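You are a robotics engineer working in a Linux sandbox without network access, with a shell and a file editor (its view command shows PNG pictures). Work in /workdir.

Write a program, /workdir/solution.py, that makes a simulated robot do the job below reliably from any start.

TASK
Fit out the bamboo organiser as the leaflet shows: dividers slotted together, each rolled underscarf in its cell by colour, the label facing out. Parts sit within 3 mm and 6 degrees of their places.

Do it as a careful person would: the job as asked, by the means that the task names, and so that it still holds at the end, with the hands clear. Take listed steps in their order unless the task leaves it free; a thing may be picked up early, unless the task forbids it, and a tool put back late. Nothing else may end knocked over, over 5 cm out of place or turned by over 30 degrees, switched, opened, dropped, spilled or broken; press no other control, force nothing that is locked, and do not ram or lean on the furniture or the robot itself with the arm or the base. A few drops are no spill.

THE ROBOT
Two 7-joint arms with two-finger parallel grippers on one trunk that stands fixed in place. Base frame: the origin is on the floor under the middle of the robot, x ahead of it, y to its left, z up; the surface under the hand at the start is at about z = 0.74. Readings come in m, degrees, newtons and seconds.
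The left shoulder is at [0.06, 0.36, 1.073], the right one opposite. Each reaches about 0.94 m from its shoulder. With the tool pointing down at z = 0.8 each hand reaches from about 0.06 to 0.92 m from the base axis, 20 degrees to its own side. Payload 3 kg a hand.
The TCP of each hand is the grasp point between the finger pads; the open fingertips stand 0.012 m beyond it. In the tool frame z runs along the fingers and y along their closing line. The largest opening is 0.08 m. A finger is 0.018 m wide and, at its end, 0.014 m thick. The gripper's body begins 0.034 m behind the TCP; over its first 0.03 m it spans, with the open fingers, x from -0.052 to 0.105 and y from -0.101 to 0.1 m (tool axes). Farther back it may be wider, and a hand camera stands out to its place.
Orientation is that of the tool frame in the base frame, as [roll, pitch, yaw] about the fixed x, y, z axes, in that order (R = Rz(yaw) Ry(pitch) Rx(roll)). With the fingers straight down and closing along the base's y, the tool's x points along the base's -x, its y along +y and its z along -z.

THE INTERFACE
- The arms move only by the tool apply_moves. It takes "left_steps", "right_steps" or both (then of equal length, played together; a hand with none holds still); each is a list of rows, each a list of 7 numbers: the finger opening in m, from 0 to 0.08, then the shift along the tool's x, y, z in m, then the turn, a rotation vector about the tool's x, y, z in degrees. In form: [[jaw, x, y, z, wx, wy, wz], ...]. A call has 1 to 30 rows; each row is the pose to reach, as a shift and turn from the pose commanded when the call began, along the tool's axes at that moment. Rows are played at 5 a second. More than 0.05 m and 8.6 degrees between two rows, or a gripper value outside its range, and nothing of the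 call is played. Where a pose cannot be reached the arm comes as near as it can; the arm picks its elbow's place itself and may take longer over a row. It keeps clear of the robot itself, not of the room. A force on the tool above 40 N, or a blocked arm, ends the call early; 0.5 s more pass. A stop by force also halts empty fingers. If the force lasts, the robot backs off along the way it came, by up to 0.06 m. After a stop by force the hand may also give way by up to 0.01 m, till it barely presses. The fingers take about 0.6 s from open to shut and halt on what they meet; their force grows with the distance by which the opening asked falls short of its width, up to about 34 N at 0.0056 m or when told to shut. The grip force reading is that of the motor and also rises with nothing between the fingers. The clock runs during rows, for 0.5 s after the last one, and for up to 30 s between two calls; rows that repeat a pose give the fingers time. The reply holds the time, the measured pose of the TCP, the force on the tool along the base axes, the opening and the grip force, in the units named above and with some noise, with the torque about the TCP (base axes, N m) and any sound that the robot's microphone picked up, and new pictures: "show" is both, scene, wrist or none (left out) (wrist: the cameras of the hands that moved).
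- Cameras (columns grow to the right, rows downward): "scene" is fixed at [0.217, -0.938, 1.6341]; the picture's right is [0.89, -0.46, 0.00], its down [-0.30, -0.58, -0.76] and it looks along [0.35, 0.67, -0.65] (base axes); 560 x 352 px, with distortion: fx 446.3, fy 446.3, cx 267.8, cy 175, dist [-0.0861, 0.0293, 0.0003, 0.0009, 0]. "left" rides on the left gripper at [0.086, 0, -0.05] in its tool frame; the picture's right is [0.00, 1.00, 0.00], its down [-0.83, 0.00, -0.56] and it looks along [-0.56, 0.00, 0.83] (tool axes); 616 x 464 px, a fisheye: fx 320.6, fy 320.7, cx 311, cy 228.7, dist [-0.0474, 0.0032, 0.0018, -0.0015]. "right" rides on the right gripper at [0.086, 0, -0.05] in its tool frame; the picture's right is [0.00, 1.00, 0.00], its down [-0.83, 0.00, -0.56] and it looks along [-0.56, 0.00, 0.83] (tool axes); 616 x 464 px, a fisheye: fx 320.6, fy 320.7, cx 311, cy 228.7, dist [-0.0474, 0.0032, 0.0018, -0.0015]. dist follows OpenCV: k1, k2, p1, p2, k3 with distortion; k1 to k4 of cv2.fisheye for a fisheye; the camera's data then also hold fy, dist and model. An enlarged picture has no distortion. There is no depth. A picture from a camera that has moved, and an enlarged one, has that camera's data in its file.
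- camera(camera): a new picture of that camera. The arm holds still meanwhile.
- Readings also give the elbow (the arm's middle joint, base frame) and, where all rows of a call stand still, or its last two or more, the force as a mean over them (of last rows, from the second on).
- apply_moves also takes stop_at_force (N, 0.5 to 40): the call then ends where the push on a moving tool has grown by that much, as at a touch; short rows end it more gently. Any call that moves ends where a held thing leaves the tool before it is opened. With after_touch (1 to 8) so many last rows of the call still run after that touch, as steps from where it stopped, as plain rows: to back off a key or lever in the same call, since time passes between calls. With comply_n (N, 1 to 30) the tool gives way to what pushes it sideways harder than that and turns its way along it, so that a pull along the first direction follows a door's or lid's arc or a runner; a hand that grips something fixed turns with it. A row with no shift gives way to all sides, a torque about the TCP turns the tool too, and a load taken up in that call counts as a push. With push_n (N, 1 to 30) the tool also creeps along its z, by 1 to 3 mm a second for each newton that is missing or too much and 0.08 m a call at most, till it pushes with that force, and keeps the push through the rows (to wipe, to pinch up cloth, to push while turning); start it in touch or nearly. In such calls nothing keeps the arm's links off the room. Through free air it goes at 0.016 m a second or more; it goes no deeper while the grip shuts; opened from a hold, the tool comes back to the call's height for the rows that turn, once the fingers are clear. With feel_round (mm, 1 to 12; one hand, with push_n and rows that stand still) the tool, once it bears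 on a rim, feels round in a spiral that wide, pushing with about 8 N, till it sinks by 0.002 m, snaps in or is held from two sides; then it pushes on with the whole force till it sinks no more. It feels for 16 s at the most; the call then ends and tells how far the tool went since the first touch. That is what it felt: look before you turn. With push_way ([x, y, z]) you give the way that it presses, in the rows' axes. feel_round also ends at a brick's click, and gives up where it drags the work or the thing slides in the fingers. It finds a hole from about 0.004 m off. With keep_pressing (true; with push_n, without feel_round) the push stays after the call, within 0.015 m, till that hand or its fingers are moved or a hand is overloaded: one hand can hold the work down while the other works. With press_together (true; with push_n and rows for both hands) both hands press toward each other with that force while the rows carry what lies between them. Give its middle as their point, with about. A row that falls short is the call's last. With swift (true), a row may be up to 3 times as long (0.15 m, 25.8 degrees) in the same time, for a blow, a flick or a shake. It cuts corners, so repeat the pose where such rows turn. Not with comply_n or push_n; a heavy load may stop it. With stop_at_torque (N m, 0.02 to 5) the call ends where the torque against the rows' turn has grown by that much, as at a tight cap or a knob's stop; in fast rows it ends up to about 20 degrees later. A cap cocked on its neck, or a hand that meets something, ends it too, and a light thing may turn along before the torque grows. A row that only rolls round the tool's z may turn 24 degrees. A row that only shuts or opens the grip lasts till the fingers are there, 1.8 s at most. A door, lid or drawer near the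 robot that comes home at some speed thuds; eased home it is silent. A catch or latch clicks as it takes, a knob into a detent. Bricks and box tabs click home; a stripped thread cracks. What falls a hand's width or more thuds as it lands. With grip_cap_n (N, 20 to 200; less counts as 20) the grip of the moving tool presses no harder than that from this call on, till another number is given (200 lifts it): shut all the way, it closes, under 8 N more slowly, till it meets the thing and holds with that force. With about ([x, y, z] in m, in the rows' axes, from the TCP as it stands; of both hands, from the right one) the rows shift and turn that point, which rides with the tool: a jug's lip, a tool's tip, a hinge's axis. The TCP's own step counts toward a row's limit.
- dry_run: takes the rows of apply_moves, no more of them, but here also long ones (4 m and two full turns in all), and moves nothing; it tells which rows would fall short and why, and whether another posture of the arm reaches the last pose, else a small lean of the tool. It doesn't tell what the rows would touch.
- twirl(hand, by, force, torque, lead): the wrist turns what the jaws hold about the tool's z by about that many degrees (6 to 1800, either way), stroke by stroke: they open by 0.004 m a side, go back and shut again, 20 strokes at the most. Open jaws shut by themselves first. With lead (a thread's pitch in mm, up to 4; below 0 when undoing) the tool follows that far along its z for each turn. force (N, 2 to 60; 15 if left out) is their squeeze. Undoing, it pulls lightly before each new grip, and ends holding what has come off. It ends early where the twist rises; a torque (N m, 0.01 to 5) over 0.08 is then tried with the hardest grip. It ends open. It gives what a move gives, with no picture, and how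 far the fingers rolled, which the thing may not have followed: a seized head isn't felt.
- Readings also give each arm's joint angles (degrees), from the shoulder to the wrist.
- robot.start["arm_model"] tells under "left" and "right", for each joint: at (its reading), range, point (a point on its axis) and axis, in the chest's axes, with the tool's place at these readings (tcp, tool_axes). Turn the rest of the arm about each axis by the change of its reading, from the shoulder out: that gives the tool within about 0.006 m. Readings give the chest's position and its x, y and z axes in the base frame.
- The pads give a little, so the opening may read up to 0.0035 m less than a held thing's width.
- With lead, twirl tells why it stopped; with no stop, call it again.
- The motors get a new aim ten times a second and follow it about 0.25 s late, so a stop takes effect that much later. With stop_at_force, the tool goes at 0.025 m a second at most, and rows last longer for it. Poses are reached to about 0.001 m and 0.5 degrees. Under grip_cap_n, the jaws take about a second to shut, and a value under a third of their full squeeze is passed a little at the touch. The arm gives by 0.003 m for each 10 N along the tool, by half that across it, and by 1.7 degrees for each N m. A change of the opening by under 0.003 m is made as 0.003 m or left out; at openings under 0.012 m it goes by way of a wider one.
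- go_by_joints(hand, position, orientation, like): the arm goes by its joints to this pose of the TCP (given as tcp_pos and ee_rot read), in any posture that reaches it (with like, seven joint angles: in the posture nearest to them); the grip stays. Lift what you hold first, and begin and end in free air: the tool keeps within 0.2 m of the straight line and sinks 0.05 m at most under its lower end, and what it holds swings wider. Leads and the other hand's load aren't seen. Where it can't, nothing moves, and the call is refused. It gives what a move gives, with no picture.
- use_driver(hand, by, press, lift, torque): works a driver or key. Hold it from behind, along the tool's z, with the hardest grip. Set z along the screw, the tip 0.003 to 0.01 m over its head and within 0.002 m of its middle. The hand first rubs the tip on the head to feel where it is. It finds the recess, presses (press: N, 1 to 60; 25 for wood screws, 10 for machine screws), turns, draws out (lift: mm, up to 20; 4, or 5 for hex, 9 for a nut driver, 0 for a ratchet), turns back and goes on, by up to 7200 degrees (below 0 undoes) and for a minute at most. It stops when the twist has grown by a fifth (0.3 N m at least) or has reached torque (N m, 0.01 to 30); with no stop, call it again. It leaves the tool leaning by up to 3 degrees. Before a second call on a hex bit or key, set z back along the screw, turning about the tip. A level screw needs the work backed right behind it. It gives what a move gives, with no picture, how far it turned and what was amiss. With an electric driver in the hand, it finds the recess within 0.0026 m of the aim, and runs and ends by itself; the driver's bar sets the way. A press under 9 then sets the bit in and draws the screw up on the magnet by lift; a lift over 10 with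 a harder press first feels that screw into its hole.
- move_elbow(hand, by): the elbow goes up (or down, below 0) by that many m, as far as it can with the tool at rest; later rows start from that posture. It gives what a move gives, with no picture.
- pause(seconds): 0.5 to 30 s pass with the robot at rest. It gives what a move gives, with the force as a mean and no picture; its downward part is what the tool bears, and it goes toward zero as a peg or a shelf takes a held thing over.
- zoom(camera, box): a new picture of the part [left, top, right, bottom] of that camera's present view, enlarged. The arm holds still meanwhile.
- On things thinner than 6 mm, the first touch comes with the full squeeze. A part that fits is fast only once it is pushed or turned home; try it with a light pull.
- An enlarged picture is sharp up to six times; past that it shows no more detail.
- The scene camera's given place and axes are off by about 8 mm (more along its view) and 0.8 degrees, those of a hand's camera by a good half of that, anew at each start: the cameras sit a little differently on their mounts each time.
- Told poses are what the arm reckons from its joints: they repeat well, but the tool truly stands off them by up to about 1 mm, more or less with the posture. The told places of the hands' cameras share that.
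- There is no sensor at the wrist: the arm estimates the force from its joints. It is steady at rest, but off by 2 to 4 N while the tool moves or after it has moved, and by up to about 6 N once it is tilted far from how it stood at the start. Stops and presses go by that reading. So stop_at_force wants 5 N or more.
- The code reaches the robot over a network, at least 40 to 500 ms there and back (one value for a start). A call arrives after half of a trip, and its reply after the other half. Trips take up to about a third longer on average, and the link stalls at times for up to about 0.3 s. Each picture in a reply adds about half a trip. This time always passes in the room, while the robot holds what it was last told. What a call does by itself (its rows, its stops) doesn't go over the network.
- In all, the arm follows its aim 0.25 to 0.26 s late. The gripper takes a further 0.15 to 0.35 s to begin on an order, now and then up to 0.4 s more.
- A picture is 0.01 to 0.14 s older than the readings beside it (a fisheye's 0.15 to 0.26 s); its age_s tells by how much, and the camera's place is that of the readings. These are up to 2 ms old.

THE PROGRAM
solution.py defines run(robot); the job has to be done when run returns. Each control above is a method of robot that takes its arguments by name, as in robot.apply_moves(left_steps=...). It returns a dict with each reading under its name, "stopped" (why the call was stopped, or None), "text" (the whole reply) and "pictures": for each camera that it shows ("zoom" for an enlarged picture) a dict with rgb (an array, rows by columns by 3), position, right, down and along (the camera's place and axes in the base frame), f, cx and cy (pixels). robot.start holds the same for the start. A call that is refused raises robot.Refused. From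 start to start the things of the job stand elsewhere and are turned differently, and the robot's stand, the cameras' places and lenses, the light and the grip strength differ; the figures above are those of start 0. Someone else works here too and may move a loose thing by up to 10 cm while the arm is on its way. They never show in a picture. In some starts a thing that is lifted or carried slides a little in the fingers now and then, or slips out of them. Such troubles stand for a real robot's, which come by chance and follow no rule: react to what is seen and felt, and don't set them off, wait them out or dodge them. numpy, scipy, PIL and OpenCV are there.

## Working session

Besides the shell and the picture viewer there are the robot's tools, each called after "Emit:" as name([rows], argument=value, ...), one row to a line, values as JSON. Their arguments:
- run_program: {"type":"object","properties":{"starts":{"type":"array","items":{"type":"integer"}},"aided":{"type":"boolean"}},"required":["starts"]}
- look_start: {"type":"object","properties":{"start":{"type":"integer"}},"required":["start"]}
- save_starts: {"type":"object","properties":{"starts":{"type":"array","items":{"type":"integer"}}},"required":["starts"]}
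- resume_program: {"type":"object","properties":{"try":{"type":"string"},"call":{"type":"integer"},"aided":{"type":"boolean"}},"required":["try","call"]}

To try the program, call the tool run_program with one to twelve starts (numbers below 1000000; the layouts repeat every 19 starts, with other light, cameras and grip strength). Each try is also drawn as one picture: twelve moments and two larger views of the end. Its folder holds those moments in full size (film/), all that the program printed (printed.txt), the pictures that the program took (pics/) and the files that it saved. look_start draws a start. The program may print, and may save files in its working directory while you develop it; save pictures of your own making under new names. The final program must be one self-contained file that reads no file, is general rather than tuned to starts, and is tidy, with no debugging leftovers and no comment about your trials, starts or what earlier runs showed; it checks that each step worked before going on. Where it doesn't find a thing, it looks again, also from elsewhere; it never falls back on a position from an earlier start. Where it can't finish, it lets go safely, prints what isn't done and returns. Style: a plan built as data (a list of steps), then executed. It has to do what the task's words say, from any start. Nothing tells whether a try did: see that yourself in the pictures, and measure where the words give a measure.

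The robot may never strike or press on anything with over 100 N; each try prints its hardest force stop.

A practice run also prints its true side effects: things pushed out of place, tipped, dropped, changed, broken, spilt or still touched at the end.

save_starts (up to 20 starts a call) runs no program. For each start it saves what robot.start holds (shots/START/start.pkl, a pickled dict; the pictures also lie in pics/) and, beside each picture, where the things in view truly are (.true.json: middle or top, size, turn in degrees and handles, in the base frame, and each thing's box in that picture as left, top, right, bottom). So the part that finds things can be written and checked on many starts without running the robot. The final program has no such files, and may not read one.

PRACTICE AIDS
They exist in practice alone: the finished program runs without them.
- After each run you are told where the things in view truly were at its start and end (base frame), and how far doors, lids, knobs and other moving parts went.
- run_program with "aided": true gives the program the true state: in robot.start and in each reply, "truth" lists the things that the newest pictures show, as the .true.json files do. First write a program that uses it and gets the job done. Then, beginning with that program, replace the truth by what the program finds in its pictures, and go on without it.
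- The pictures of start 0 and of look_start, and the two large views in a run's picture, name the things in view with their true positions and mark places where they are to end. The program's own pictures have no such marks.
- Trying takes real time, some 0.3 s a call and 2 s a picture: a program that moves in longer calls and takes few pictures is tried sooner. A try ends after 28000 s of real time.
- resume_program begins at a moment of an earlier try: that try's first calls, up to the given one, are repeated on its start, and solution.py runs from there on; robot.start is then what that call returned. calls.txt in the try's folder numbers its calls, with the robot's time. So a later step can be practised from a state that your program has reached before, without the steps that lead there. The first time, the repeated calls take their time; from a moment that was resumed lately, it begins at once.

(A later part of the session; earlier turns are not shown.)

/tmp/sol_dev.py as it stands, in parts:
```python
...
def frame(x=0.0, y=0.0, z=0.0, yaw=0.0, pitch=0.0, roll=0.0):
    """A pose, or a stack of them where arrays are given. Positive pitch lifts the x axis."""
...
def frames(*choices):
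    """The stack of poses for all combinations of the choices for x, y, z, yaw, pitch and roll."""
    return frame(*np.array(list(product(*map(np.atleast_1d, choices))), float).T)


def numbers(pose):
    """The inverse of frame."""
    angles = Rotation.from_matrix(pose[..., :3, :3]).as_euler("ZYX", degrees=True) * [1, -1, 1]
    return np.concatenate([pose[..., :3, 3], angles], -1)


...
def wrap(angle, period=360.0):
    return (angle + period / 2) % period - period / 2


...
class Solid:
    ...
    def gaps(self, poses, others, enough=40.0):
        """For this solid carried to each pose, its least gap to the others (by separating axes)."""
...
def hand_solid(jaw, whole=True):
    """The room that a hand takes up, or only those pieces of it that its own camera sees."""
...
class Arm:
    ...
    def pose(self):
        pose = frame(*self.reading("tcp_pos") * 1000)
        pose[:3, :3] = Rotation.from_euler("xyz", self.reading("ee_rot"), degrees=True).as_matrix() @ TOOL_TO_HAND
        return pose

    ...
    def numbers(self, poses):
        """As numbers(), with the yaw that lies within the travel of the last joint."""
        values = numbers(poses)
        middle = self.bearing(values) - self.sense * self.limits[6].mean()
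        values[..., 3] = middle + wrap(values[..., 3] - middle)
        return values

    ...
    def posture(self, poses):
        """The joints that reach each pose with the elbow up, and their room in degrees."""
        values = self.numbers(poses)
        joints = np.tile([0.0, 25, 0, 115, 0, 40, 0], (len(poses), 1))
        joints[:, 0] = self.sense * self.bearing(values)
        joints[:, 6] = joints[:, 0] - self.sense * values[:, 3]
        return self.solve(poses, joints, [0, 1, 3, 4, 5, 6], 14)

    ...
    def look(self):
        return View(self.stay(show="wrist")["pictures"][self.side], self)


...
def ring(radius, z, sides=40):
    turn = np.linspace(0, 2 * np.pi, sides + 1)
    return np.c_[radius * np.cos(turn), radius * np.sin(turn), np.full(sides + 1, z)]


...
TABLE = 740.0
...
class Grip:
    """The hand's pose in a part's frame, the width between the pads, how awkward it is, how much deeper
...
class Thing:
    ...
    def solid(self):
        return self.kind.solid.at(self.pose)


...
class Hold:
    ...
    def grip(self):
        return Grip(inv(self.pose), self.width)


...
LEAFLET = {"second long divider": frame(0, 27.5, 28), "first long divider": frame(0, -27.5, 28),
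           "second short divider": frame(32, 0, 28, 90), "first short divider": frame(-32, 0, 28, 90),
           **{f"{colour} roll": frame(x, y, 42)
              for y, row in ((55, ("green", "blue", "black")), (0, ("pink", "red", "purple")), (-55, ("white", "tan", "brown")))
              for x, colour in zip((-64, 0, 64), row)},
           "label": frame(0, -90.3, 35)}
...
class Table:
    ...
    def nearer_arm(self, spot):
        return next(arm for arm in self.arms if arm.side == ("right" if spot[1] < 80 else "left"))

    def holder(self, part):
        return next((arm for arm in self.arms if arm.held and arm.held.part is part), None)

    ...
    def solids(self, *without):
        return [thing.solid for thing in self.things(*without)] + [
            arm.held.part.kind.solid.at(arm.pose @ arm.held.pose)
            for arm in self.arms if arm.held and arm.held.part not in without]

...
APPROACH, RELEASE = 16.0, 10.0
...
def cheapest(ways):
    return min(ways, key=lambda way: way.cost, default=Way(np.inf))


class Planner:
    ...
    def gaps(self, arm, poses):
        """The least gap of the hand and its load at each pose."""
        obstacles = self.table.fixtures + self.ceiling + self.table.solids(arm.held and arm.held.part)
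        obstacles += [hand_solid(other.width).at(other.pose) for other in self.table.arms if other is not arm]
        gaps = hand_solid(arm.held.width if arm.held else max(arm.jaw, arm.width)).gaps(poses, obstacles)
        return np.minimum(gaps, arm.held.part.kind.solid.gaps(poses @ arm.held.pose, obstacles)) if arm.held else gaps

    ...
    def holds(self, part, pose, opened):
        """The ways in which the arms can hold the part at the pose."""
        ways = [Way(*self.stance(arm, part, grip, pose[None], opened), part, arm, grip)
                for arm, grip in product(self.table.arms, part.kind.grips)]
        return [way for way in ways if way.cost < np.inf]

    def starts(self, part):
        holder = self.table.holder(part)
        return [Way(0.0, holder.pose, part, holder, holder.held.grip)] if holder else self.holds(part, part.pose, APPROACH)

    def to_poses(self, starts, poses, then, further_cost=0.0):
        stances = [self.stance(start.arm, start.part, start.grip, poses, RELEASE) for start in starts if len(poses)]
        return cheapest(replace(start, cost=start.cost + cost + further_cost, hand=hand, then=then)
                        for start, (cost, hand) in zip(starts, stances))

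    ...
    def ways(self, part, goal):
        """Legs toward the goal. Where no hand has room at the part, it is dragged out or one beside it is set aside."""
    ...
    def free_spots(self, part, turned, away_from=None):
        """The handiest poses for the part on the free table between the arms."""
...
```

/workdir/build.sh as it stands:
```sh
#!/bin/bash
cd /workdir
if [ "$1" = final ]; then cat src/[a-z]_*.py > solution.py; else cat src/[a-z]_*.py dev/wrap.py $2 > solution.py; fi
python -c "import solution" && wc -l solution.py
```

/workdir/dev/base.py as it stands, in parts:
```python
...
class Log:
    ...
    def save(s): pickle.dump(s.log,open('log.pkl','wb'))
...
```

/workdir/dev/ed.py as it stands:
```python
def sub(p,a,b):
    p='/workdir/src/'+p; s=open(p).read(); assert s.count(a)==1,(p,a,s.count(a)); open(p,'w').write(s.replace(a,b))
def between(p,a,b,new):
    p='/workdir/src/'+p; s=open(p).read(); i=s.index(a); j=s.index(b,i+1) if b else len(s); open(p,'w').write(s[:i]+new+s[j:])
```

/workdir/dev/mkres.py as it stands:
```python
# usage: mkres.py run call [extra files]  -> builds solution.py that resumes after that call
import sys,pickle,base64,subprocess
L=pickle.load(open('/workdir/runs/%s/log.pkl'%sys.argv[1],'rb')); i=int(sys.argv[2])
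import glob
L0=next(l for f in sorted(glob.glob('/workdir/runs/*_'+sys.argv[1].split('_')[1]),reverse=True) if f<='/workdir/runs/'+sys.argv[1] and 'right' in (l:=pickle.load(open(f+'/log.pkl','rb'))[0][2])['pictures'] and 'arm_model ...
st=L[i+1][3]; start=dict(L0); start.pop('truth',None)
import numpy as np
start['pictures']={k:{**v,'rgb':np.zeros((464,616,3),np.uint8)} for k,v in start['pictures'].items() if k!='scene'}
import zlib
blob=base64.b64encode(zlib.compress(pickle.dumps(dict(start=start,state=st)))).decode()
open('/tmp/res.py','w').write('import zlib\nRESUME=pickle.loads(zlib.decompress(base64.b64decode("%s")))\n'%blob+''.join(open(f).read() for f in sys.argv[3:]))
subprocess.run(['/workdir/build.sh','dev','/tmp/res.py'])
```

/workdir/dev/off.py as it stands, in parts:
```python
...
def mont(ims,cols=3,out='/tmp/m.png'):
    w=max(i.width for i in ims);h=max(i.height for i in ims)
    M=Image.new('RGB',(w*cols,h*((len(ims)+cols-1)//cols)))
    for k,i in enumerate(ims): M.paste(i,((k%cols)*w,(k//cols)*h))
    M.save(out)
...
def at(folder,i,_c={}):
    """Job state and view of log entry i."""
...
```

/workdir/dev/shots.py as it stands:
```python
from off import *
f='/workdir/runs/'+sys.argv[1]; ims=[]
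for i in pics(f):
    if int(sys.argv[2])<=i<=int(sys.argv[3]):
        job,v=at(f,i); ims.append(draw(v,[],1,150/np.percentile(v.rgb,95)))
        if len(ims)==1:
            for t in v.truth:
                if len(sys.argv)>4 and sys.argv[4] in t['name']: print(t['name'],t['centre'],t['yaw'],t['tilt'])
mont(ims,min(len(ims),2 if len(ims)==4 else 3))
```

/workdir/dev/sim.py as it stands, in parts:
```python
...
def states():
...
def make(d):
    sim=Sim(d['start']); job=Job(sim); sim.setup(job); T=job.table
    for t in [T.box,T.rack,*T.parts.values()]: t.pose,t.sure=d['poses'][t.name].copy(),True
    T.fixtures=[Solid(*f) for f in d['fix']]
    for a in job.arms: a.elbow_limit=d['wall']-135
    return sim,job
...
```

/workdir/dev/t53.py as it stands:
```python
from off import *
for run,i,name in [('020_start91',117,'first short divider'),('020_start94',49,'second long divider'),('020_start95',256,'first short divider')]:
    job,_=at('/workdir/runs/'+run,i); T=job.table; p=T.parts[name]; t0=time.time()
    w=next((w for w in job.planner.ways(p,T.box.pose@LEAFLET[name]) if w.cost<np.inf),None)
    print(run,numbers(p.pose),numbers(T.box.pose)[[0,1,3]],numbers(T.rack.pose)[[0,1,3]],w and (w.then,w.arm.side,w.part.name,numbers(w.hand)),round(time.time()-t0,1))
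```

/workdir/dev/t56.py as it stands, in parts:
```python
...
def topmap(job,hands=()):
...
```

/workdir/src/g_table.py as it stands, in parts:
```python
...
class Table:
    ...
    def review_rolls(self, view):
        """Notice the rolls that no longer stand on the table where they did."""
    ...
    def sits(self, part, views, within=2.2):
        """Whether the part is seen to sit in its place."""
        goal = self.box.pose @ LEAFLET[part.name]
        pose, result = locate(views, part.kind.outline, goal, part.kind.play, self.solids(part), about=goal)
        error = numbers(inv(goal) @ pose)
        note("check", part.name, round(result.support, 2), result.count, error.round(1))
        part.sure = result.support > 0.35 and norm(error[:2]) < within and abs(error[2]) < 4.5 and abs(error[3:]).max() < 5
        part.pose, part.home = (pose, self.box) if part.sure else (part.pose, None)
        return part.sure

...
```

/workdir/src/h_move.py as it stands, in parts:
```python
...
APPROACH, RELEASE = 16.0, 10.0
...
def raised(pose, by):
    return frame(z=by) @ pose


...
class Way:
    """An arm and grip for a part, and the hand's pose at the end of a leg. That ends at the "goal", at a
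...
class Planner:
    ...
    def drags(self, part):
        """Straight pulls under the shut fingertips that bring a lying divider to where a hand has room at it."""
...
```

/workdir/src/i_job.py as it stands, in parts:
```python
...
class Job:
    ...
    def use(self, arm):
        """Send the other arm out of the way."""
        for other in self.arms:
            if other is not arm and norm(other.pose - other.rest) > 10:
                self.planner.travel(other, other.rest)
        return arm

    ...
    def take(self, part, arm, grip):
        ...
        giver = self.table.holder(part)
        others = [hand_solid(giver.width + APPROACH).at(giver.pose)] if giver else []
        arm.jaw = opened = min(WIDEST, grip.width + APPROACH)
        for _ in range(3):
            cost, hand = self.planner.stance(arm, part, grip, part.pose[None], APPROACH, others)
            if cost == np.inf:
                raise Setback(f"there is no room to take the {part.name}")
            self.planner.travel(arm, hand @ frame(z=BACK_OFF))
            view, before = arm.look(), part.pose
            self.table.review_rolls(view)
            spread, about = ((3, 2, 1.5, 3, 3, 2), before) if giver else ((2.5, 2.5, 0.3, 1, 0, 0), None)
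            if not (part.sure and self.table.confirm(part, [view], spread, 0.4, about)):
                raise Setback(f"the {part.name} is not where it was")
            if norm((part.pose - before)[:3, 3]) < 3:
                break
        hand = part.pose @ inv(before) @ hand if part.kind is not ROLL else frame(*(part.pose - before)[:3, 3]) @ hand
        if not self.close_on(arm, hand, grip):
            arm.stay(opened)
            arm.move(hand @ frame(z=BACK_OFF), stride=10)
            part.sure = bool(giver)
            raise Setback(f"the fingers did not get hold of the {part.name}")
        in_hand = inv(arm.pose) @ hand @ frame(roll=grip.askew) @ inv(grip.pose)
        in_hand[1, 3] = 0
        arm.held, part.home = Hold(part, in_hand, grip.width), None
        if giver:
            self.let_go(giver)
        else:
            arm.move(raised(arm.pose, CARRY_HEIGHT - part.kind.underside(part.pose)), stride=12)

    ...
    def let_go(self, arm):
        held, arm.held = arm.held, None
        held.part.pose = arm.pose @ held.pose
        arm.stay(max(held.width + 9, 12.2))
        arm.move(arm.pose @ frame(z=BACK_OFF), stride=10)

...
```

View /tmp/m.png

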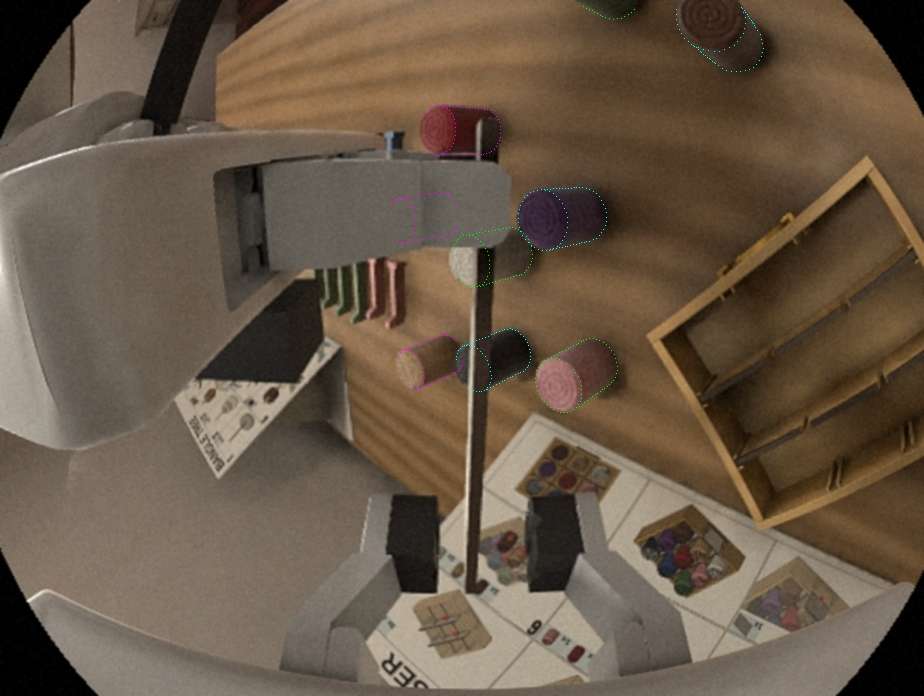

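```bash
cd /workdir/dev; cat > t58.py <<'E'
from off import *
job,v=at('/workdir/runs/031_start100',107); T=job.table; p=T.parts['first long divider']; a=T.holder(p); print(a.side,numbers(a.held.pose),a.held.grip.rank)
a.held.doubtful=True
goal=T.box.pose@LEAFLET[p.name]
w=next((w for w in job.planner.ways(p,goal) if w.cost<np.inf),None); print(w.cost,w.then)
print(numbers(job.planner.free_spots(p,frame())),numbers(job.planner.free_spots(p,frame(roll=90))))
print(cheapest(job.planner.holds(p,goal,RELEASE)).cost)
print(job.planner.to_poses(job.planner.starts(p),job.planner.free_spots(p,frame()),'spot').cost)
from t56 import topmap
topmap(job).save('/tmp/m.png')
E
python -W ignore t58.py; python trace.py 031_start100 100 116; grep -h "check.*divider" ../runs/0[23]*/notes.txt | awk '{print $6}' | sort -n | head -30 | tr '\n' ' '; echo;  grep -h "check.*label" ../runs/0[123]*/notes.txt | awk '{print $4}' | sort -n | head -20 | tr '\n' ' '; echo; grep -h "check.*roll" ../runs/0[123]*/notes.txt | awk '{print $5}' | sort -n | head -30 | tr '\n' ' '
```

```text
left [ 11.28  -0.76 -16.94  -0.19 -14.85  -0.17] 1
14.975278327478822 spot
[[400. 120. 760.   0.  -0.   0.]
 [440. 160. 760.   0.  -0.   0.]
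 [400. 160. 760.   0.  -0.   0.]
 [440. 200. 760.   0.  -0.   0.]
 [400. 200. 760.   0.  -0.   0.]
 [440. 120. 760.   0.  -0.   0.]] [[400. 160. 742.   0.  -0.  90.]
 [400. 120. 742.   0.  -0.  90.]
 [440. 160. 742.   0.  -0.  90.]
 [400. 200. 742.   0.  -0.  90.]
 [400. 240. 742.   0.  -0.  90.]
 [440. 120. 742.   0.  -0.  90.]]
2.125103468665029
2.850174858813793
100 l  8  part [  3.2 -27.8 112.2   0.1  -0.8  -0.1] inhand [ 11.3  -0.7 -16.9 -14.8] F[-0.7  1.1 -0.7] w3.3
101 l  1  part [  3.2 -27.9 111.8   0.1  -0.8  -0.1] inhand [ 11.3  -0.7 -16.9 -14.8] F[-0.8  1.2 -0.6] w3.3
      true inhand [ 11.4  -1.8 -16.2] tilt 1 true box [ 1.7 -0.4 -0.5 -0.3]
102 l  4  part [ -3.6 -27.9  87.1  -0.   -2.9   0.1] inhand [ 11.3  -0.8 -16.9 -14.8] F[ 0.7  1.3 -0.5] w3.3
103 l 10G part [ -3.2 -27.1  68.9   0.1  -3.1  -0.3] inhand [ 11.3  -0.8 -16.9 -14.8] F[-0.9  1.5  1.4] w3.3
104 l  9G part [  4.  -28.   68.8   0.1  -2.9   0.1] inhand [ 11.3  -0.8 -16.9 -14.8] F[-4.7  1.6  5.3] w3.3
105 l 12G part [  4.2 -27.4  66.6  -0.   -2.1   0.1] inhand [ 11.3  -0.8 -16.9 -14.8] F[-0.9  0.4 -0.6] w3.3 STOP row 4 : the force on th
106 l  8  part [  5.3 -27.8 111.1  -0.   -2.1   0.1] inhand [ 11.3  -0.8 -16.9 -14.8] F[ 0.1  1.2 -1.4] w3.3
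107 l  5  part [  5.2 -27.4 145.4  -0.   -2.1   0.1] inhand [ 11.3  -0.8 -16.9 -14.8] F[-0.6  1.4 -0.8] w3.3
108 l 27  part [-290.8  -29.3  112.5 -156.7    0.4   -0.3] inhand [ 11.3  -0.8 -16.9 -14.8] F[ 0.  -0.1 -1.1] w3.3
109 l  1  part [-290.7  -29.1  112.3 -156.6    0.4   -0.2] inhand [ 11.3  -0.8 -16.9 -14.8] F[ 0.1 -0.2 -1.1] w3.3
      true inhand [ 12.2   0.2 -16.1] tilt 3 true box [ 2.6 -1.  -0.6  0.3]
110 l 14G part [-290.2  -29.1   44.7 -156.7   -0.    -0. ] inhand [ 11.3  -0.8 -16.9 -14.8] F[-0.3  2.4  1.7] w3.3
111 l 16G part [-289.4  -28.8   19.7 -156.7   -0.4    0.1] inhand [ 11.3  -0.8 -16.9 -14.8] F[0.7 0.6 0.7] w3.3 STOP row 16): the force on t
112 l  1  hand [ 456.  159.  774. -180.   14.    0.] F[ 0.4 -0.1  0.2] w13.3
113 l  6  hand [ 468.  159.  822. -180.   14.    0.] F[2.7 0.5 0.8] w13.3
114 l 25  hand [424. 161. 825.  -0.  -0.   0.] F[ 0.3  1.2 -0.7] w20.4
115 l  1  hand [424. 161. 825.  -0.  -0.   0.] F[ 0.4  1.  -0.6] w20.4
116 l 11G hand [425. 158. 775.  -0.  -0.  -0.] F[ 0.8 -0.2  0.1] w20.4
0.13 0.15 0.15 0.2 0.29 0.35 0.36 0.37 0.53 0.55 0.61 0.63 0.63 0.63 0.64 0.65 0.66 0.66 0.66 0.67 0.67 0.67 0.68 0.68 0.68 0.68 0.68 0.69 0.69 0.69 
True True 0.53 0.57 0.59 0.6 0.61 0.63 0.67 0.67 0.67 0.68 0.72 0.78 
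True True True True True True True True True True True True True True True True True True True 0.18 0.24 0.27 0.27 0.28 0.29 0.55 0.56 0.59 0.65 0.65 
```

```bash
cd /workdir; cp -r src /tmp/src_ctx8; cd dev; cat > /tmp/e.py <<'E'
from ed import *
sub('g_table.py','part.sure = result.support > 0.35 and','part.sure = result.support > 0.45 and')
sub('i_job.py','''            view, before = arm.look(), part.pose
            self.table.review_rolls(view)
''','''            view, before = arm.look(), part.pose
            if not giver:
                self.table.review_rolls(view)
''')
sub('i_job.py','''            self.let_go(giver)
        else:''','''            self.let_go(giver)
            self.use(arm)
        else:''')
E
cat ed.py; PYTHONPATH=. python /tmp/e.py; cat judge.py; cat sim.py | head -70
```

```text
def sub(p,a,b):
    p='/workdir/src/'+p; s=open(p).read(); assert s.count(a)==1,(p,a,s.count(a)); open(p,'w').write(s.replace(a,b))
def between(p,a,b,new):
    p='/workdir/src/'+p; s=open(p).read(); i=s.index(a); j=s.index(b,i+1) if b else len(s); open(p,'w').write(s[:i]+new+s[j:])
# errors of the parts against their places, from the newest truth in an aided log
from off import *
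def errors(things):
    box=tpose([t for t in things if 'bamboo' in t['name']][0]); out=[]
    for name,place in LEAFLET:
        w='rolled' if 'roll' in name else 'long' if 'long' in name else 'short divider' if 'short' in name else 'label'
        c=[t for t in things if w in t['name']]; G=box@place
        if not c: out.append((name,None)); continue
        t=min(c,key=lambda t:norm(np.array(t['centre'])*1000-G[:3,3]))
        out.append((name,transform(inv(box),np.array(t['centre'])*1000)-place[:3,3],t.get('tilt',0)))
    return out
if __name__=='__main__':
  for f in sys.argv[1:]:
    L=pickle.load(open(f+'/log.pkl','rb'))
    T=[e[2]['truth'] for e in L if e[2].get('truth') and e[2].get('pictures')]
    T=max(T[-3:][::-1],key=len)
    print(f,' '.join('%s %s'%(e[0].split()[-2 if 'roll' in e[0] else 0][:3],'-' if e[1] is None else '%.1f,%.1f'%tuple(e[1][:2])+('!' if norm(e[1])>2.4 else '')) for e in errors(T)))
from off import *
import sol_dev as S
class Sim:
    class Refused(Exception): pass
    def __init__(s,start):
        s.start=start; s.r={k:v for k,v in start.items() if k not in('pictures','truth')}; s.calls=0; s.rows=0; s.gj=0; s.maxel=0; s.mingap=99
    def setup(s,job): s.job=job
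    def put(s,side,J):
        A=getattr(s.job,side); tcp,hand,piv,_=A.forward(J[None])
        s.r[side+'_joint angles']=J.tolist(); s.maxel=max(s.maxel,piv[0,3,1]); return tcp[0],hand[0]
    def apply_moves(s,show=None,stop_at_force=None,**kw):
        s.r=dict(s.r); s.r['stopped']=None; s.calls+=1
        for key,rows in kw.items():
            side=key.split('_')[0]; A=getattr(s.job,side); P0=A.pose; J=A.reading('joint angles'); prev=np.zeros(7)
            assert len(rows)<=30
            for row in np.array(rows):
                s.rows+=1
                assert norm(row[1:4]-prev[1:4])<=.05 and (Rotation.from_rotvec(row[4:],degrees=True)*Rotation.from_rotvec(prev[4:],degrees=True).inv()).magnitude()<np.radians(8.6); prev=row
                D=frame(*row[1:4]@TOOL_TO_HAND*1000); D[:3,:3]=Rotation.from_rotvec(row[4:]@TOOL_TO_HAND,degrees=True).as_matrix()
                P=P0@D; Js,room=A.solve(P[None],J[None],list(range(7)),6); J=Js[0]; s.put(side,J)
                if room[0]<0: s.r['stopped']='sim: out of reach or elbow'; break
            s.r[side+'_tcp_pos']=(P[:3,3]/1000).tolist(); s.r[side+'_ee_rot']=Rotation.from_matrix(P[:3,:3]@TOOL_TO_HAND).as_euler('xyz',degrees=True).tolist()
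            if row[0]>0: s.r[side+'_width']=row[0]
            elif s.r[side+'_width']>0.0105 and not A.held: s.r[side+'_width']=0.068 if s.r[side+'_width']>0.079 else s.r[side+'_width']-0.016
        return s.r
    def go_by_joints(s,hand,position,orientation,like):
        s.r=dict(s.r); s.gj+=1; s.put(hand,np.array(like)); return s.r
class V0:
    def __init__(s,arm): s.arm=arm; s.hand=arm.pose
def states():
    p='/workdir/dev/states.pkl'
    D=pickle.load(open(p,'rb')) if os.path.exists(p) else {}
    for n,f in sorted(surveys().items()):
        if n in D: continue
        link,A,V,truth=load(f); T=Table([A['left'],A['right']]); views=V['left']+V['right']
        T.settle(T.box,T.find_box(V['left'][:3])); T.find_fixtures(V['left'][:3]+V['right'][:5])
        T.calibrate(A['left'],V['left'][:7],20); T.calibrate(A['right'],V['right'],1)
        T.find_fixtures(views); T.find_rolls(views); T.find_rack(V['left'][:7]); T.find_holder(views)
        D[n]=dict(start=link.robot.start,poses={t.name:t.pose for t in T.things()},fix=[(f.centres,f.halves,f.directions) for f in T.fixtures],wall=A['left'].elbow_limit+135)
        pickle.dump(D,open(p,'wb'))
    return D
def make(d):
    sim=Sim(d['start']); job=Job(sim); sim.setup(job); T=job.table
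    for t in [T.box,T.rack,*T.parts.values()]: t.pose,t.sure=d['poses'][t.name].copy(),True
    T.fixtures=[Solid(*f) for f in d['fix']]
    for a in job.arms: a.elbow_limit=d['wall']-135
    return sim,job
def stub():
    Job.lower_label=lambda s,arm,aim,seat,*a:(arm.move(aim(72,0,5.5),aim(50,0,5.5),aim(seat)),True)[1]; Arm.look=lambda s:V0(s); Table.review_rolls=lambda *a:None; Table.confirm=lambda *a,**k:True
    S.locate=lambda views,o,pose,*a,**k:(pose,Fit(np.zeros(6),1,100,np.zeros(6)))
def traced(job,out):
    for nm in('take','set_down','hand_over'):
        def f(*a,nm=nm,ch=getattr(job,nm)):
            if nm=='take':
                part,arm,grip=a; p=np.degrees(np.arcsin(grip.pose[2,0])); out.append(arm.side[0].upper()+('e' if grip.width in(40,68) else '%.0f'%p if abs(p)>1 else ''))
            else: out.append({'set_down':'v','hand_over':'>'}[nm])
            return ch(*a)
        setattr(job,nm,f)
if __name__=='__main__':
    D=states(); stub()
    for n,d in D.items():
        if len(sys.argv)>1 and str(n) not in sys.argv[1:]: continue
        sim,job=make(d); t0=time.time(); out=[]; traced(job,out)
        for step in PLAN[1:]:
            try: step.action(job,*step.arguments)
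            except Setback as e: out.append('[%s: %s]'%(step.name,e)); job.give_up()
        print(n,' '.join(out),'calls',sim.calls,'gj',sim.gj,'elbow',round(sim.maxel-d['wall']),round(time.time()-t0),flush=True)
```

```bash
cd /workdir/dev; cat > t59.py <<'E'
# share of flat dividers under the carrying path for which a first leg is found
from sim import *
from collections import Counter
D=states(); R=np.random.default_rng(1); C=Counter(); bad=[]; t0=time.time()
for n,d in D.items():
    for k in range(4):
        sim,job=make(d); T=job.table; names=list(LEAFLET)
        for nm in names[:k]: p=T.parts[nm]; p.pose=T.box.pose@LEAFLET[nm]; p.home=T.box
        p=T.parts[names[k]]; a,b=p.pose[:2,3].copy(),(T.box.pose@LEAFLET[p.name])[:2,3]; p.home=None
        ya,yb=numbers(p.pose)[3],numbers(T.box.pose@LEAFLET[p.name])[3]
        for _ in range(300):
            s=R.random(); P=frame(*(a+s*(b-a)+R.normal(0,20,2)),742,ya+s*wrap(yb-ya,180)+R.normal(0,15),0,R.choice([-90,90]))
            if p.kind.solid.gaps(P[None],T.fixtures[1:]+T.solids(p))[0]>0: break
        else: C['none']+=1; continue
        p.pose=P; w=next((w for w in job.planner.ways(p,T.box.pose@LEAFLET[p.name]) if w.cost<np.inf),None)
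        r='fail' if w is None else 'aside' if w.part is not p else 'drag' if w.then=='dragged' else 'grip'
        C[r]+=1
        if r in('fail','aside'): bad.append((n,k,P))
print(C,time.time()-t0); pickle.dump(bad,open('/tmp/bad.pkl','wb'))
from t56 import topmap
ims=[]
for n,k,P in bad[:12]:
    sim,job=make(D[n]); T=job.table; names=list(LEAFLET)
    for nm in names[:k]: p=T.parts[nm]; p.pose=T.box.pose@LEAFLET[nm]
    T.parts[names[k]].pose=P; job.arms=[]; ims.append(topmap(job).crop((50,100,600,550)))
mont(ims,4)
E
OMP_NUM_THREADS=1 python -W ignore t59.py
```

```text
Counter({'none': 29, 'drag': 21, 'aside': 15, 'grip': 7, 'fail': 4}) 29.99252724647522
```

View /tmp/m.png

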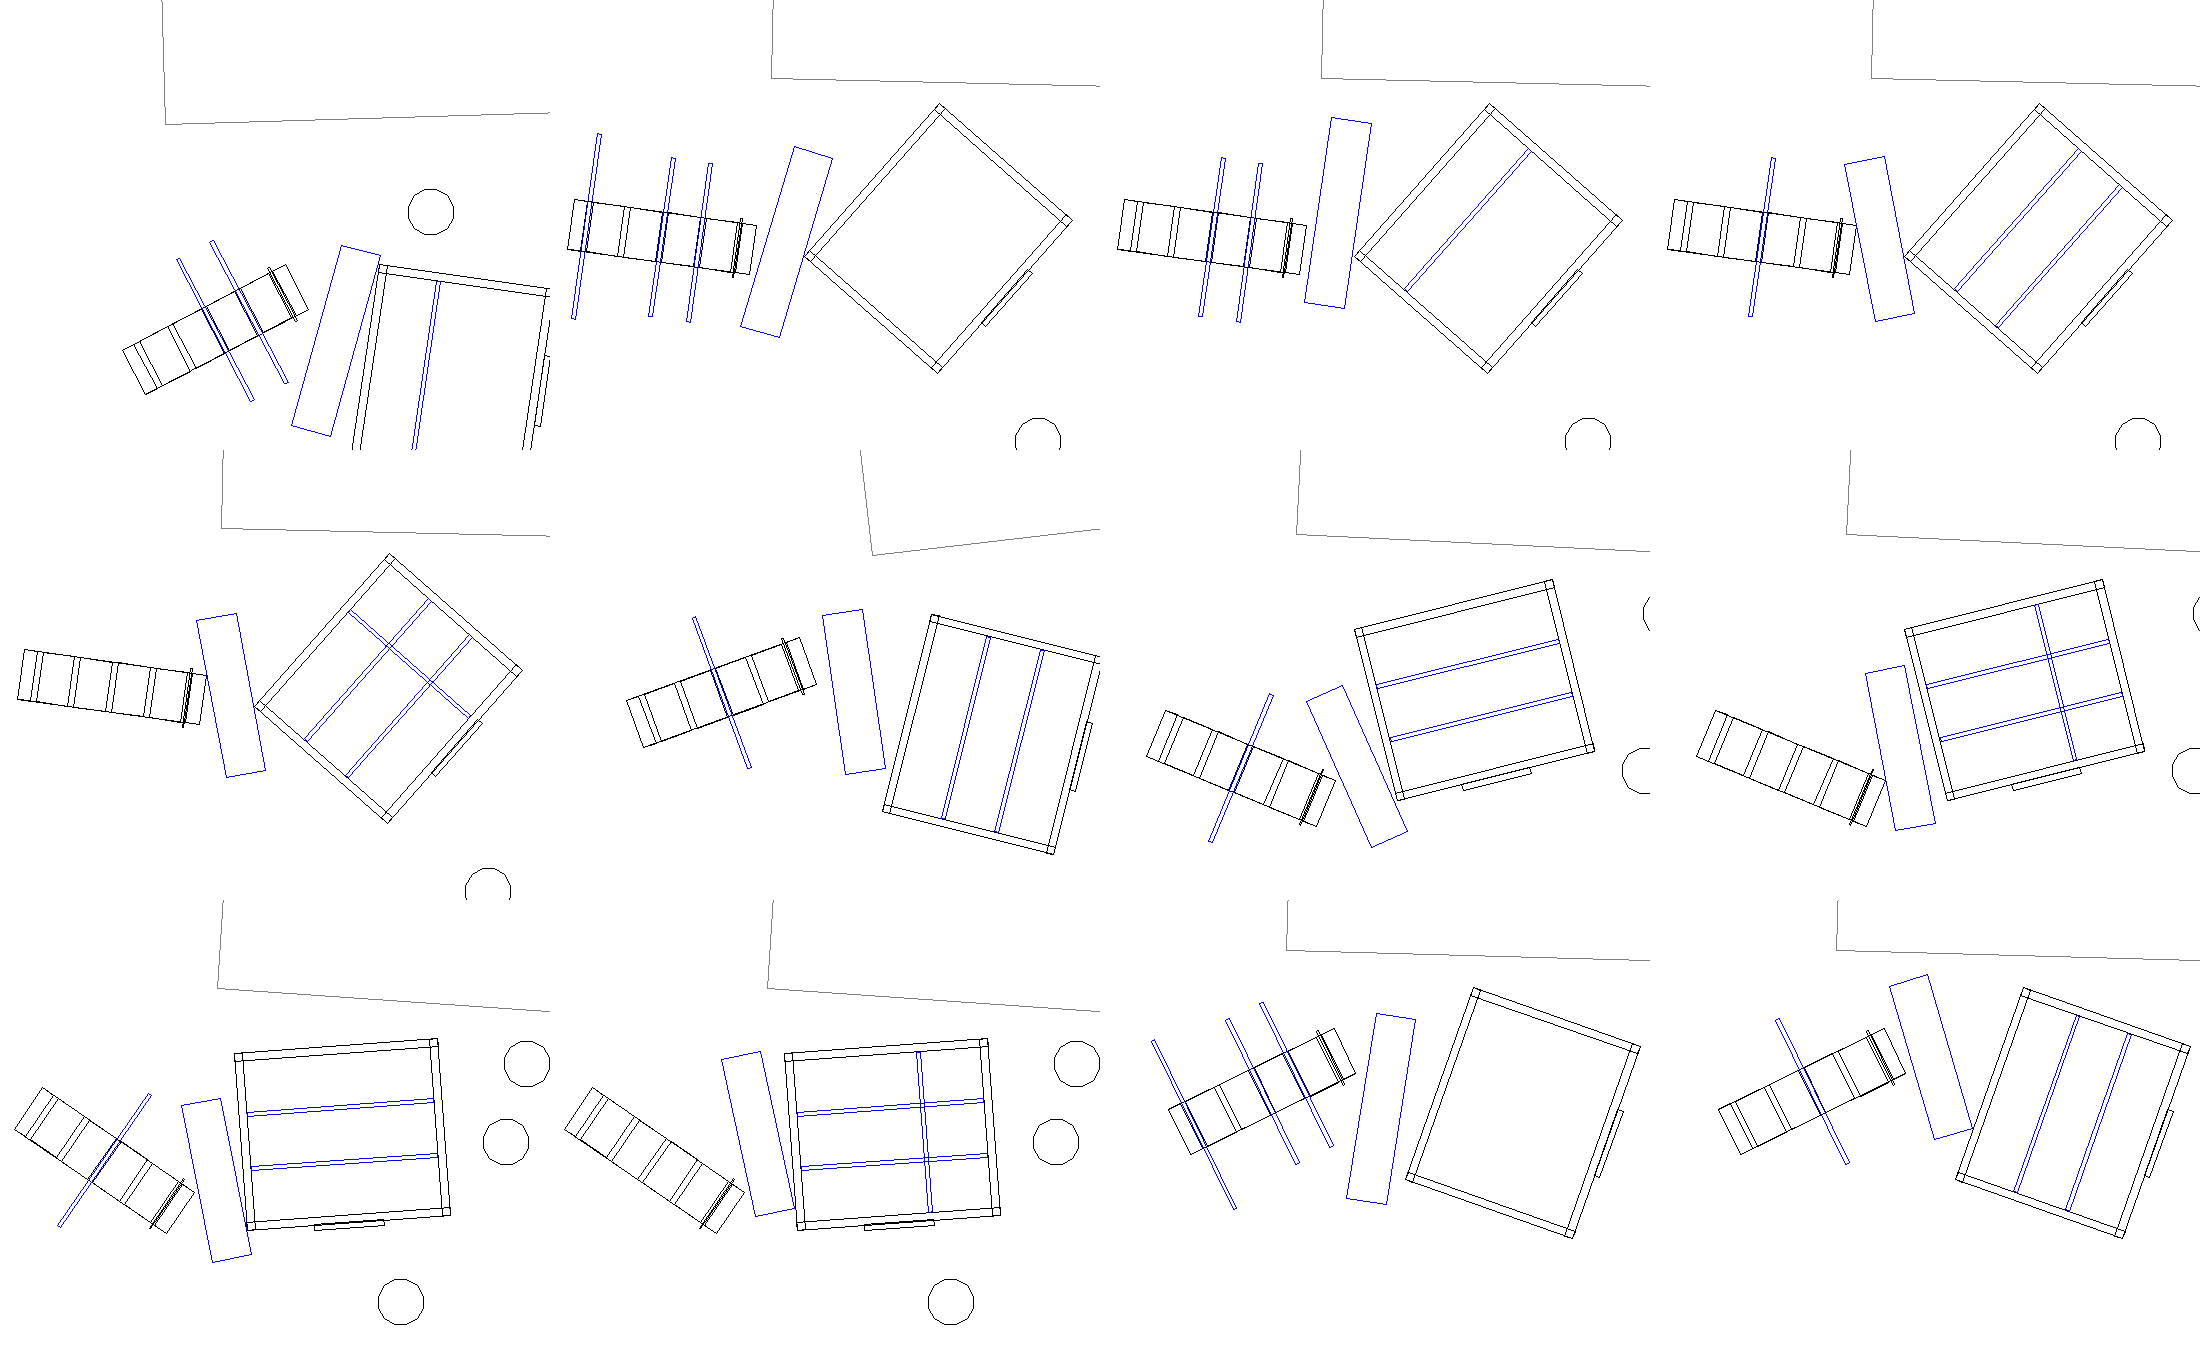

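```bash
cd /workdir/dev; cat > /tmp/e.py <<'E'
from ed import *
between('h_move.py','    def drags(self, part):','    def ways(self, part, goal):','''    def drags(self, part):
        """Straight pulls under the shut fingertips that bring a lying divider to where a hand has room at it,
        or else nearer to the robot. It may brush what stands beside it."""
        obstacles = self.table.fixtures[1:] + self.table.solids(part)
        spot, pulls = frame(*part.pose[:2, 3], TABLE + 2, numbers(part.pose)[3]), []
        for length, way in product((50, 100, 160), ring(1, 0, 24)[:-1]):
            shifts = frame(*np.linspace(0, length, 10) * way[:, None])
            end = shifts[-1] @ spot @ frame(roll=90)
            gaps = part.kind.solid.gaps(shifts @ part.pose, obstacles, 60)
            brushing = max(0, min(0, gaps[0]) - gaps.min())
            if brushing < 15 and end[0, 3] > 400:
                stuck = not self.holds(part, end, APPROACH)
                if not stuck or way[0] < -0.5:
                    pulls.append((4 * brushing + (100 - length / 5 if stuck else length / 5 - gaps[-1]), way, shifts))
        presses = spot @ frames((-60, 0, 60), 0, 2, range(0, 360, 15), (0, -7, -15, -30, 15), (0, -7, 7, -15, 15))
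        presses = presses @ frame(*(np.sign(presses[:, 2, :3].round(3)) * [9, 14, 12]).T)
        presses = presses[hand_solid(0).gaps(presses, obstacles, 10) > 1]
        arm = self.table.nearer_arm(spot[:2, 3])
        for _, way, shifts in sorted(pulls, key=lambda pull: pull[0]) if len(presses) else ():
            paths = shifts @ (frame(*-8 * way) @ presses)[:, None]
            gaps = hand_solid(0).gaps(paths.reshape(-1, 4, 4), obstacles, 10).reshape(len(paths), -1).min(1)
            order = np.argsort(presses[:, :3, 3] @ way / 6 - gaps, kind="stable")
            for path in paths[order[gaps[order] > 3][:30]]:
                if arm.posture(np.concatenate([path, raised(path, 100)]))[1].min() > 10:
                    yield Way(0.0, path[-1], part, arm, Grip(inv(part.pose) @ path[0], 0), "dragged")

''')
E
PYTHONPATH=. python /tmp/e.py; OMP_NUM_THREADS=1 python -W ignore t59.py; sed -i "s/\[('020_start91'/[('031_start98',159,'second short divider'),('031_start101',162,'second short divider'),('020_start91'/; s/; t0=time.time()/; p.sure=True; t0=time.time()/; s/numbers(w.hand))/numbers(p.pose@w.grip.pose),numbers(w.hand)[:2])/" t53.py; python -W ignore t53.py
```

```text
Counter({'drag': 36, 'none': 29, 'grip': 7, 'aside': 4}) 87.62695384025574
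031_start98 [768.66 231.95 742.    28.17  -0.    90.  ] [666.74  57.   -14.16] [707.21 329.01  20.26] ('dragged', 'left', 'second short divider', array([811.56, 244.02, 761.03, -46.83,  15.  , -15.  ]), array([846.91, 279.38])) 2.2
031_start101 [748.33 174.13 742.   -17.42  -0.   -90.  ] [708.92  51.64 150.24] [707.99 336.07   7.99] ('dragged', 'left', 'second short divider', array([808.12, 140.57, 759.21, -17.42,   0.  , -15.  ]), array([772.76, 175.93])) 2.1
020_start91 [682.57 213.68 743.15  -5.78  -0.57 -91.62] [671.94  71.71 172.7 ] [638.92 334.32  37.54] ('dragged', 'left', 'first short divider', array([636.96, 208.13, 761.03,   9.22,  15.  , -15.  ]), array([482.41, 249.54])) 1.8
020_start94 [ 623.    224.09  752.78  143.7    -0.08 -121.66] [601.64  62.79 -97.64] [665.61 332.85 -15.95] ('dragged', 'left', 'second long divider', array([ 584.88,  260.11,  757.92, -126.3 ,  -15.  ,    0.  ]), array([446.32, 340.11])) 0.9
020_start95 [673.99 196.77 742.74 151.9    0.56  83.66] [651.45  65.5  161.79] [568.93 332.02  -2.89] ('dragged', 'left', 'first short divider', array([ 660.7 ,  186.78,  761.03, -103.1 ,   15.  ,  -15.  ]), array([702.11, 341.33])) 1.9
```

View /tmp/m.png

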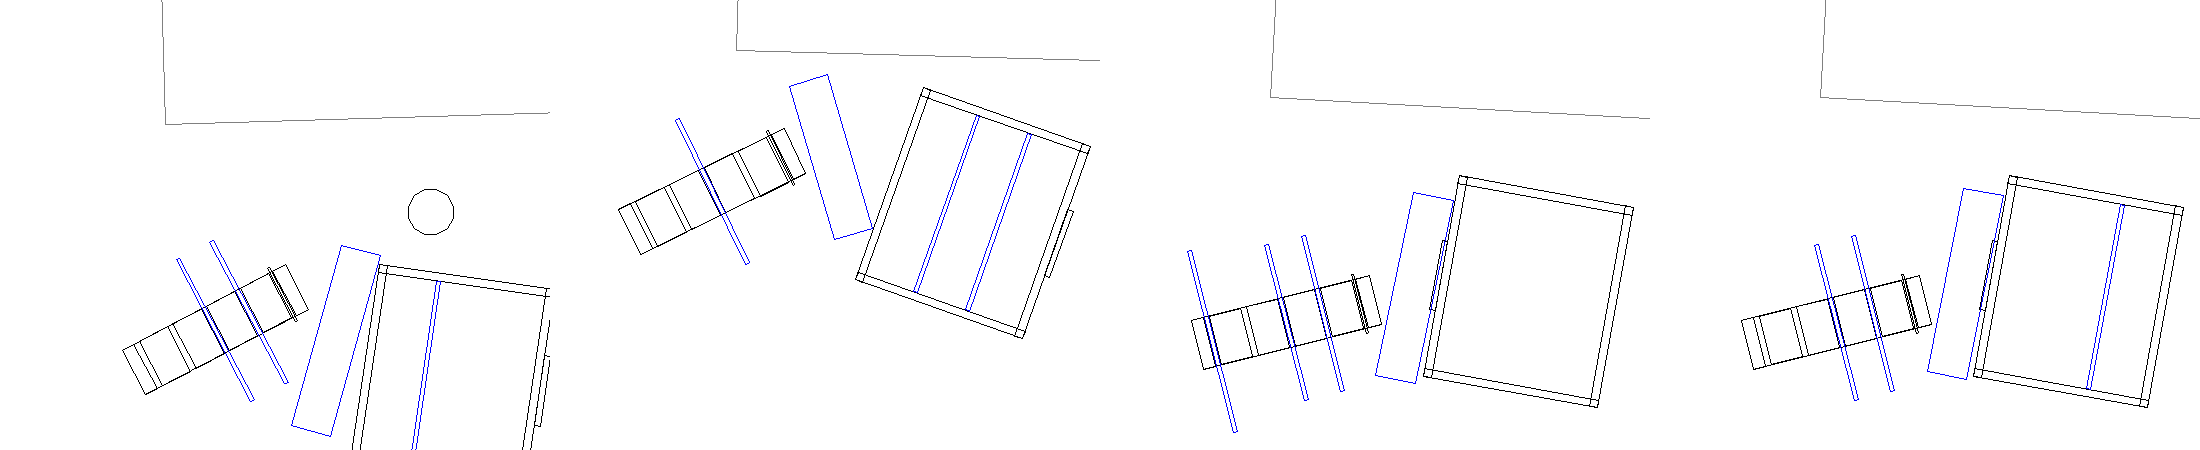

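```bash
cd /workdir/dev; cat /tmp/only4.py; sed -n 145,150p ../runs/031_start98/calls.txt | cut -c1-100; python mkres.py 031_start98 147 /tmp/only4.py
```

```text
del PLAN[5:-1]
145 353.4 s apply_moves
146 356.7 s apply_moves
147 357.6 s apply_moves
148 368.1 s apply_moves
149 369.0 s apply_moves
150 372.1 s apply_moves
1713 solution.py
```

Emit:
resume_program(try="031_start98", call=147, aided=true)

```text
start 98: the program ran to its end; ended at 595 s after 93 calls; force stops 1, the hardest at 40 N; side effects: none; picture: runs/032_start98/film.png
truly, at the start (base frame, m): bamboo organiser middle [0.665, 0.054, 0.765], turned -14.0 degrees; long divider middle [0.681, 0.4, 0.765], turned 20.0 degrees; short divider middle [0.708, 0.329, 0.765], turned 20.0 degrees; long divider middle [0.694, 0.365, 0.765], turned 20.0 degrees; short divider middle [0.721, 0.293, 0.765], turned 20.0 degrees; label card middle [0.734, 0.258, 0.768], turned 20.0 degrees; rolled underscarf middle [0.684, -0.252, 0.774], turned 77.0 degrees; rolled underscarf middle [0.764, -0.357, 0.774], turned 82.0 degrees; rolled underscarf middle [0.565, -0.164, 0.774], turned 165.0 degrees; rolled underscarf middle [0.8, -0.136, 0.774], turned -132.0 degrees; rolled underscarf middle [0.569, -0.347, 0.774], turned 73.0 degrees; rolled underscarf middle [0.656, -0.127, 0.774], turned 2.0 degrees; rolled underscarf middle [0.569, -0.241, 0.774], turned -19.0 degrees; rolled underscarf middle [0.659, -0.348, 0.774], turned 1.0 degrees; rolled underscarf middle [0.796, -0.231, 0.774], turned 110.0 degrees; divider rack middle [0.708, 0.329, 0.748], turned -70.0 degrees
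truly, at the end (base frame, m): bamboo organiser middle [0.666, 0.054, 0.765], turned -14.0 degrees; long divider middle [0.661, 0.03, 0.768], turned -14.0 degrees; short divider middle [0.636, 0.065, 0.768], turned -104.0 degrees; long divider middle [0.674, 0.084, 0.768], turned 166.0 degrees; short divider middle [0.698, 0.049, 0.768], turned 76.0 degrees; label card middle [0.744, 0.274, 0.767], turned 22.0 degrees; rolled underscarf middle [0.684, -0.252, 0.774], turned 77.0 degrees; rolled underscarf middle [0.764, -0.357, 0.774], turned 82.0 degrees; rolled underscarf middle [0.565, -0.164, 0.774], turned 165.0 degrees; rolled underscarf middle [0.8, -0.136, 0.774], turned -132.0 degrees; rolled underscarf middle [0.569, -0.347, 0.774], turned 73.0 degrees; rolled underscarf middle [0.656, -0.127, 0.774], turned 2.0 degrees; rolled underscarf middle [0.569, -0.241, 0.774], turned -19.0 degrees; rolled underscarf middle [0.659, -0.348, 0.774], turned 1.0 degrees; rolled underscarf middle [0.796, -0.231, 0.774], turned 110.0 degrees
#36 fit the second short divider: the second short divider is not where it was
#93 All parts are seen to sit in their places.
#93 cpu 33 real 164
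```

```bash
cd /workdir/dev; grep -v "cand\|check" ../runs/032_start98/notes.txt; python trace.py 032_start98 1 50 | cut -c1-150; python shots.py 032_start98 1 40
```

```text
#17 found second short divider [789.1 255.9 741.5  42.1   0.8  86.1] True
#34 found second short divider [799.3 256.5 742.   41.6   0.   90. ] True
#45 found second short divider [799.3 256.5 742.   41.6  -0.   90. ] True
1 l  1  hand [670. 174. 928. -17.  12.  -0.] F[-0.2 -0.5  1.1] w0.0
2 l  4  hand [809. 242. 908. -17.  -7.  -7.] F[1.8 0.7 0.4] w0.0
3 l  0  hand [810. 242. 908. -17.  -7.  -7.] F[0.9 0.2 1.1] w0.0
4 l  2  hand [808. 243. 851. -17.  -7.  -7.] F[-0.7 -0.2 -0.8] w0.0
5 l  1  hand [808. 243. 851. -17.  -7.  -7.] F[-0.5  0.7 -1.3] w0.0
6 l 30G hand [809. 242. 761. -17.  -7.  -7.] F[1.9 0.4 0. ] w0.0
7 l  3G hand [809. 242. 758. -17.  -7.  -7.] F[2.2 2.1 0.5] w0.0 STOP row 3 : the force on th
8 l 13G hand [824. 288. 758. -17.  -7.  -7.] F[-0.8 -4.7 10.4] w0.0
9 l 12  hand [822. 291. 843. -17.  -7.  -7.] F[-0.2  1.8 -0.6] w0.0
10 l  3  hand [790. 253. 931.  -8.  -6.  -0.] F[ 1.1  0.7 -0.7] w0.0
11 l  1  hand [791. 253. 932.  -9.  -6.  -0.] F[1.1 0.2 0.6] w0.0
12 l 12  hand [769. 233. 932.  72.   6.   0.] F[ 2.2 -0.9  1.4] w0.0
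13 l  1  hand [769. 233. 932.  72.   6.   0.] F[ 2.4 -0.9  1.3] w0.0
14 l 21  hand [775. 276. 931. -89.   6.   0.] F[ 1.  -0.4  1.6] w0.0
15 l  1  hand [775. 277. 932. -88.   6.  -0.] F[1.  0.1 1. ] w0.0
16 l 12  hand [737. 260. 928.  -8.  12.  -0.] F[1.9 1.4 0.3] w0.0
17 l  1  hand [737. 260. 927.  -8.  12.  -0.] F[1.4 1.1 0.3] w0.0
18 l  1  hand [737. 260. 927.  -8.  12.  -0.] F[1.6 1.1 0.4] w0.0
19 l 14  hand [723. 217. 909. -78. -15.  -7.] F[0.7 0.6 0.2] w0.0
20 l  0  hand [723. 217. 909. -78. -15.  -7.] F[ 0.3 -2.7  0.4] w0.0
21 l  2  hand [723. 216. 851. -78. -15.  -7.] F[ 1.7 -0.4 -0.8] w0.0
22 l  1  hand [723. 216. 851. -78. -15.  -7.] F[ 1.8 -0.4 -0.3] w0.0
23 l 30G hand [724. 216. 762. -78. -15.  -7.] F[ 1.1  0.1 -0.5] w0.0
24 l  3G hand [724. 216. 759. -78. -15.  -7.] F[ 1.2 -0.2  0.3] w0.0 STOP row 3 : the force on th
25 l 13G hand [736. 217. 760. -78. -15.  -7.] F[-0.3 -1.7  4.7] w9.9 STOP row 9 : the force on th
26 l 12  hand [736. 217. 851. -78. -15.  -7.] F[ 2.7 -0.4 -1.4] w0.0
27 l 11  hand [809. 254. 931.  -8.  -6.  -0.] F[1.3 1.  1.6] w0.0
28 l  1  hand [809. 254. 931.  -8.  -6.  -0.] F[1.5 1.2 1.6] w0.0
29 l 12  hand [789. 237. 931.  72.   6.  -0.] F[ 1.7  1.3 -0.2] w0.0
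30 l  1  hand [789. 236. 931.  72.   6.  -0.] F[ 1.7  0.3 -0.2] w0.0
31 l 21  hand [794. 279. 932. -88.   6.   0.] F[ 1.3  0.  -0.7] w0.0
32 l  1  hand [794. 279. 932. -88.   6.   0.] F[ 0.8 -1.5 -0.9] w0.0
33 l 12  hand [756. 262. 928.  -8.  12.  -0.] F[ 0.7 -1.6  0.1] w0.0
34 l  1  hand [756. 262. 928.  -8.  12.  -0.] F[ 0.9 -1.4 -0.4] w0.0
35 l  8  hand [845. 296. 805.  42.   0.  -0.] F[1.7 0.9 0.2] w55.9
36 l  1  hand [845. 296. 805.  42.   0.  -0.] F[ 1.5  0.8 -0.3] w55.9
37 l 12  hand [844. 296. 899.  42.   0.   0.] F[ 0.4  0.5 -1. ] w55.9
38 l  8  hand [814. 254. 932.  -8.  -6.  -0.] F[1.  0.4 0.1] w55.9
39 l  1  hand [814. 254. 932.  -8.  -6.  -0.] F[ 1.3 -0.4  0. ] w55.9
40 l 12  hand [792. 235. 931.  72.   6.  -0.] F[ 2.4  1.5 -0.8] w55.9
41 l  1  hand [792. 235. 931.  72.   6.  -0.] F[ 2.4  1.3 -0.7] w55.9
42 l 21  hand [799. 278. 931. -88.   6.   0.] F[ 0.7 -0.3  0.1] w55.9
43 l  1  hand [799. 279. 931. -88.   6.   0.] F[0.4 0.1 0.4] w55.9
44 l 12  hand [760. 262. 928.  -8.  12.  -0.] F[ 1.7 -0.4  0.1] w55.9
45 l  1  hand [760. 262. 928.  -8.  12.  -0.] F[ 1.7 -0.8  0.2] w55.9
46 l  8  hand [844. 297. 806.  42.  -0.   0.] F[ 0.9 -0.6 -0.7] w55.9
47 l  1  hand [844. 297. 805.  42.  -0.   0.] F[-0.2  0.6 -0.9] w55.9
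48 l 11G hand [844. 297. 758.  42.  -0.   0.] F[ 2.1  0.  -2.5] w55.9
49 l 11G hand [844. 297. 752.  42.   0.  -0.] F[0.7 0.9 0.7] w55.9 STOP row 9 : the force on th
50 l  1  hand [844. 297. 752.  42.   0.  -0.] F[0.6 0.9 0.1] w38.8
```

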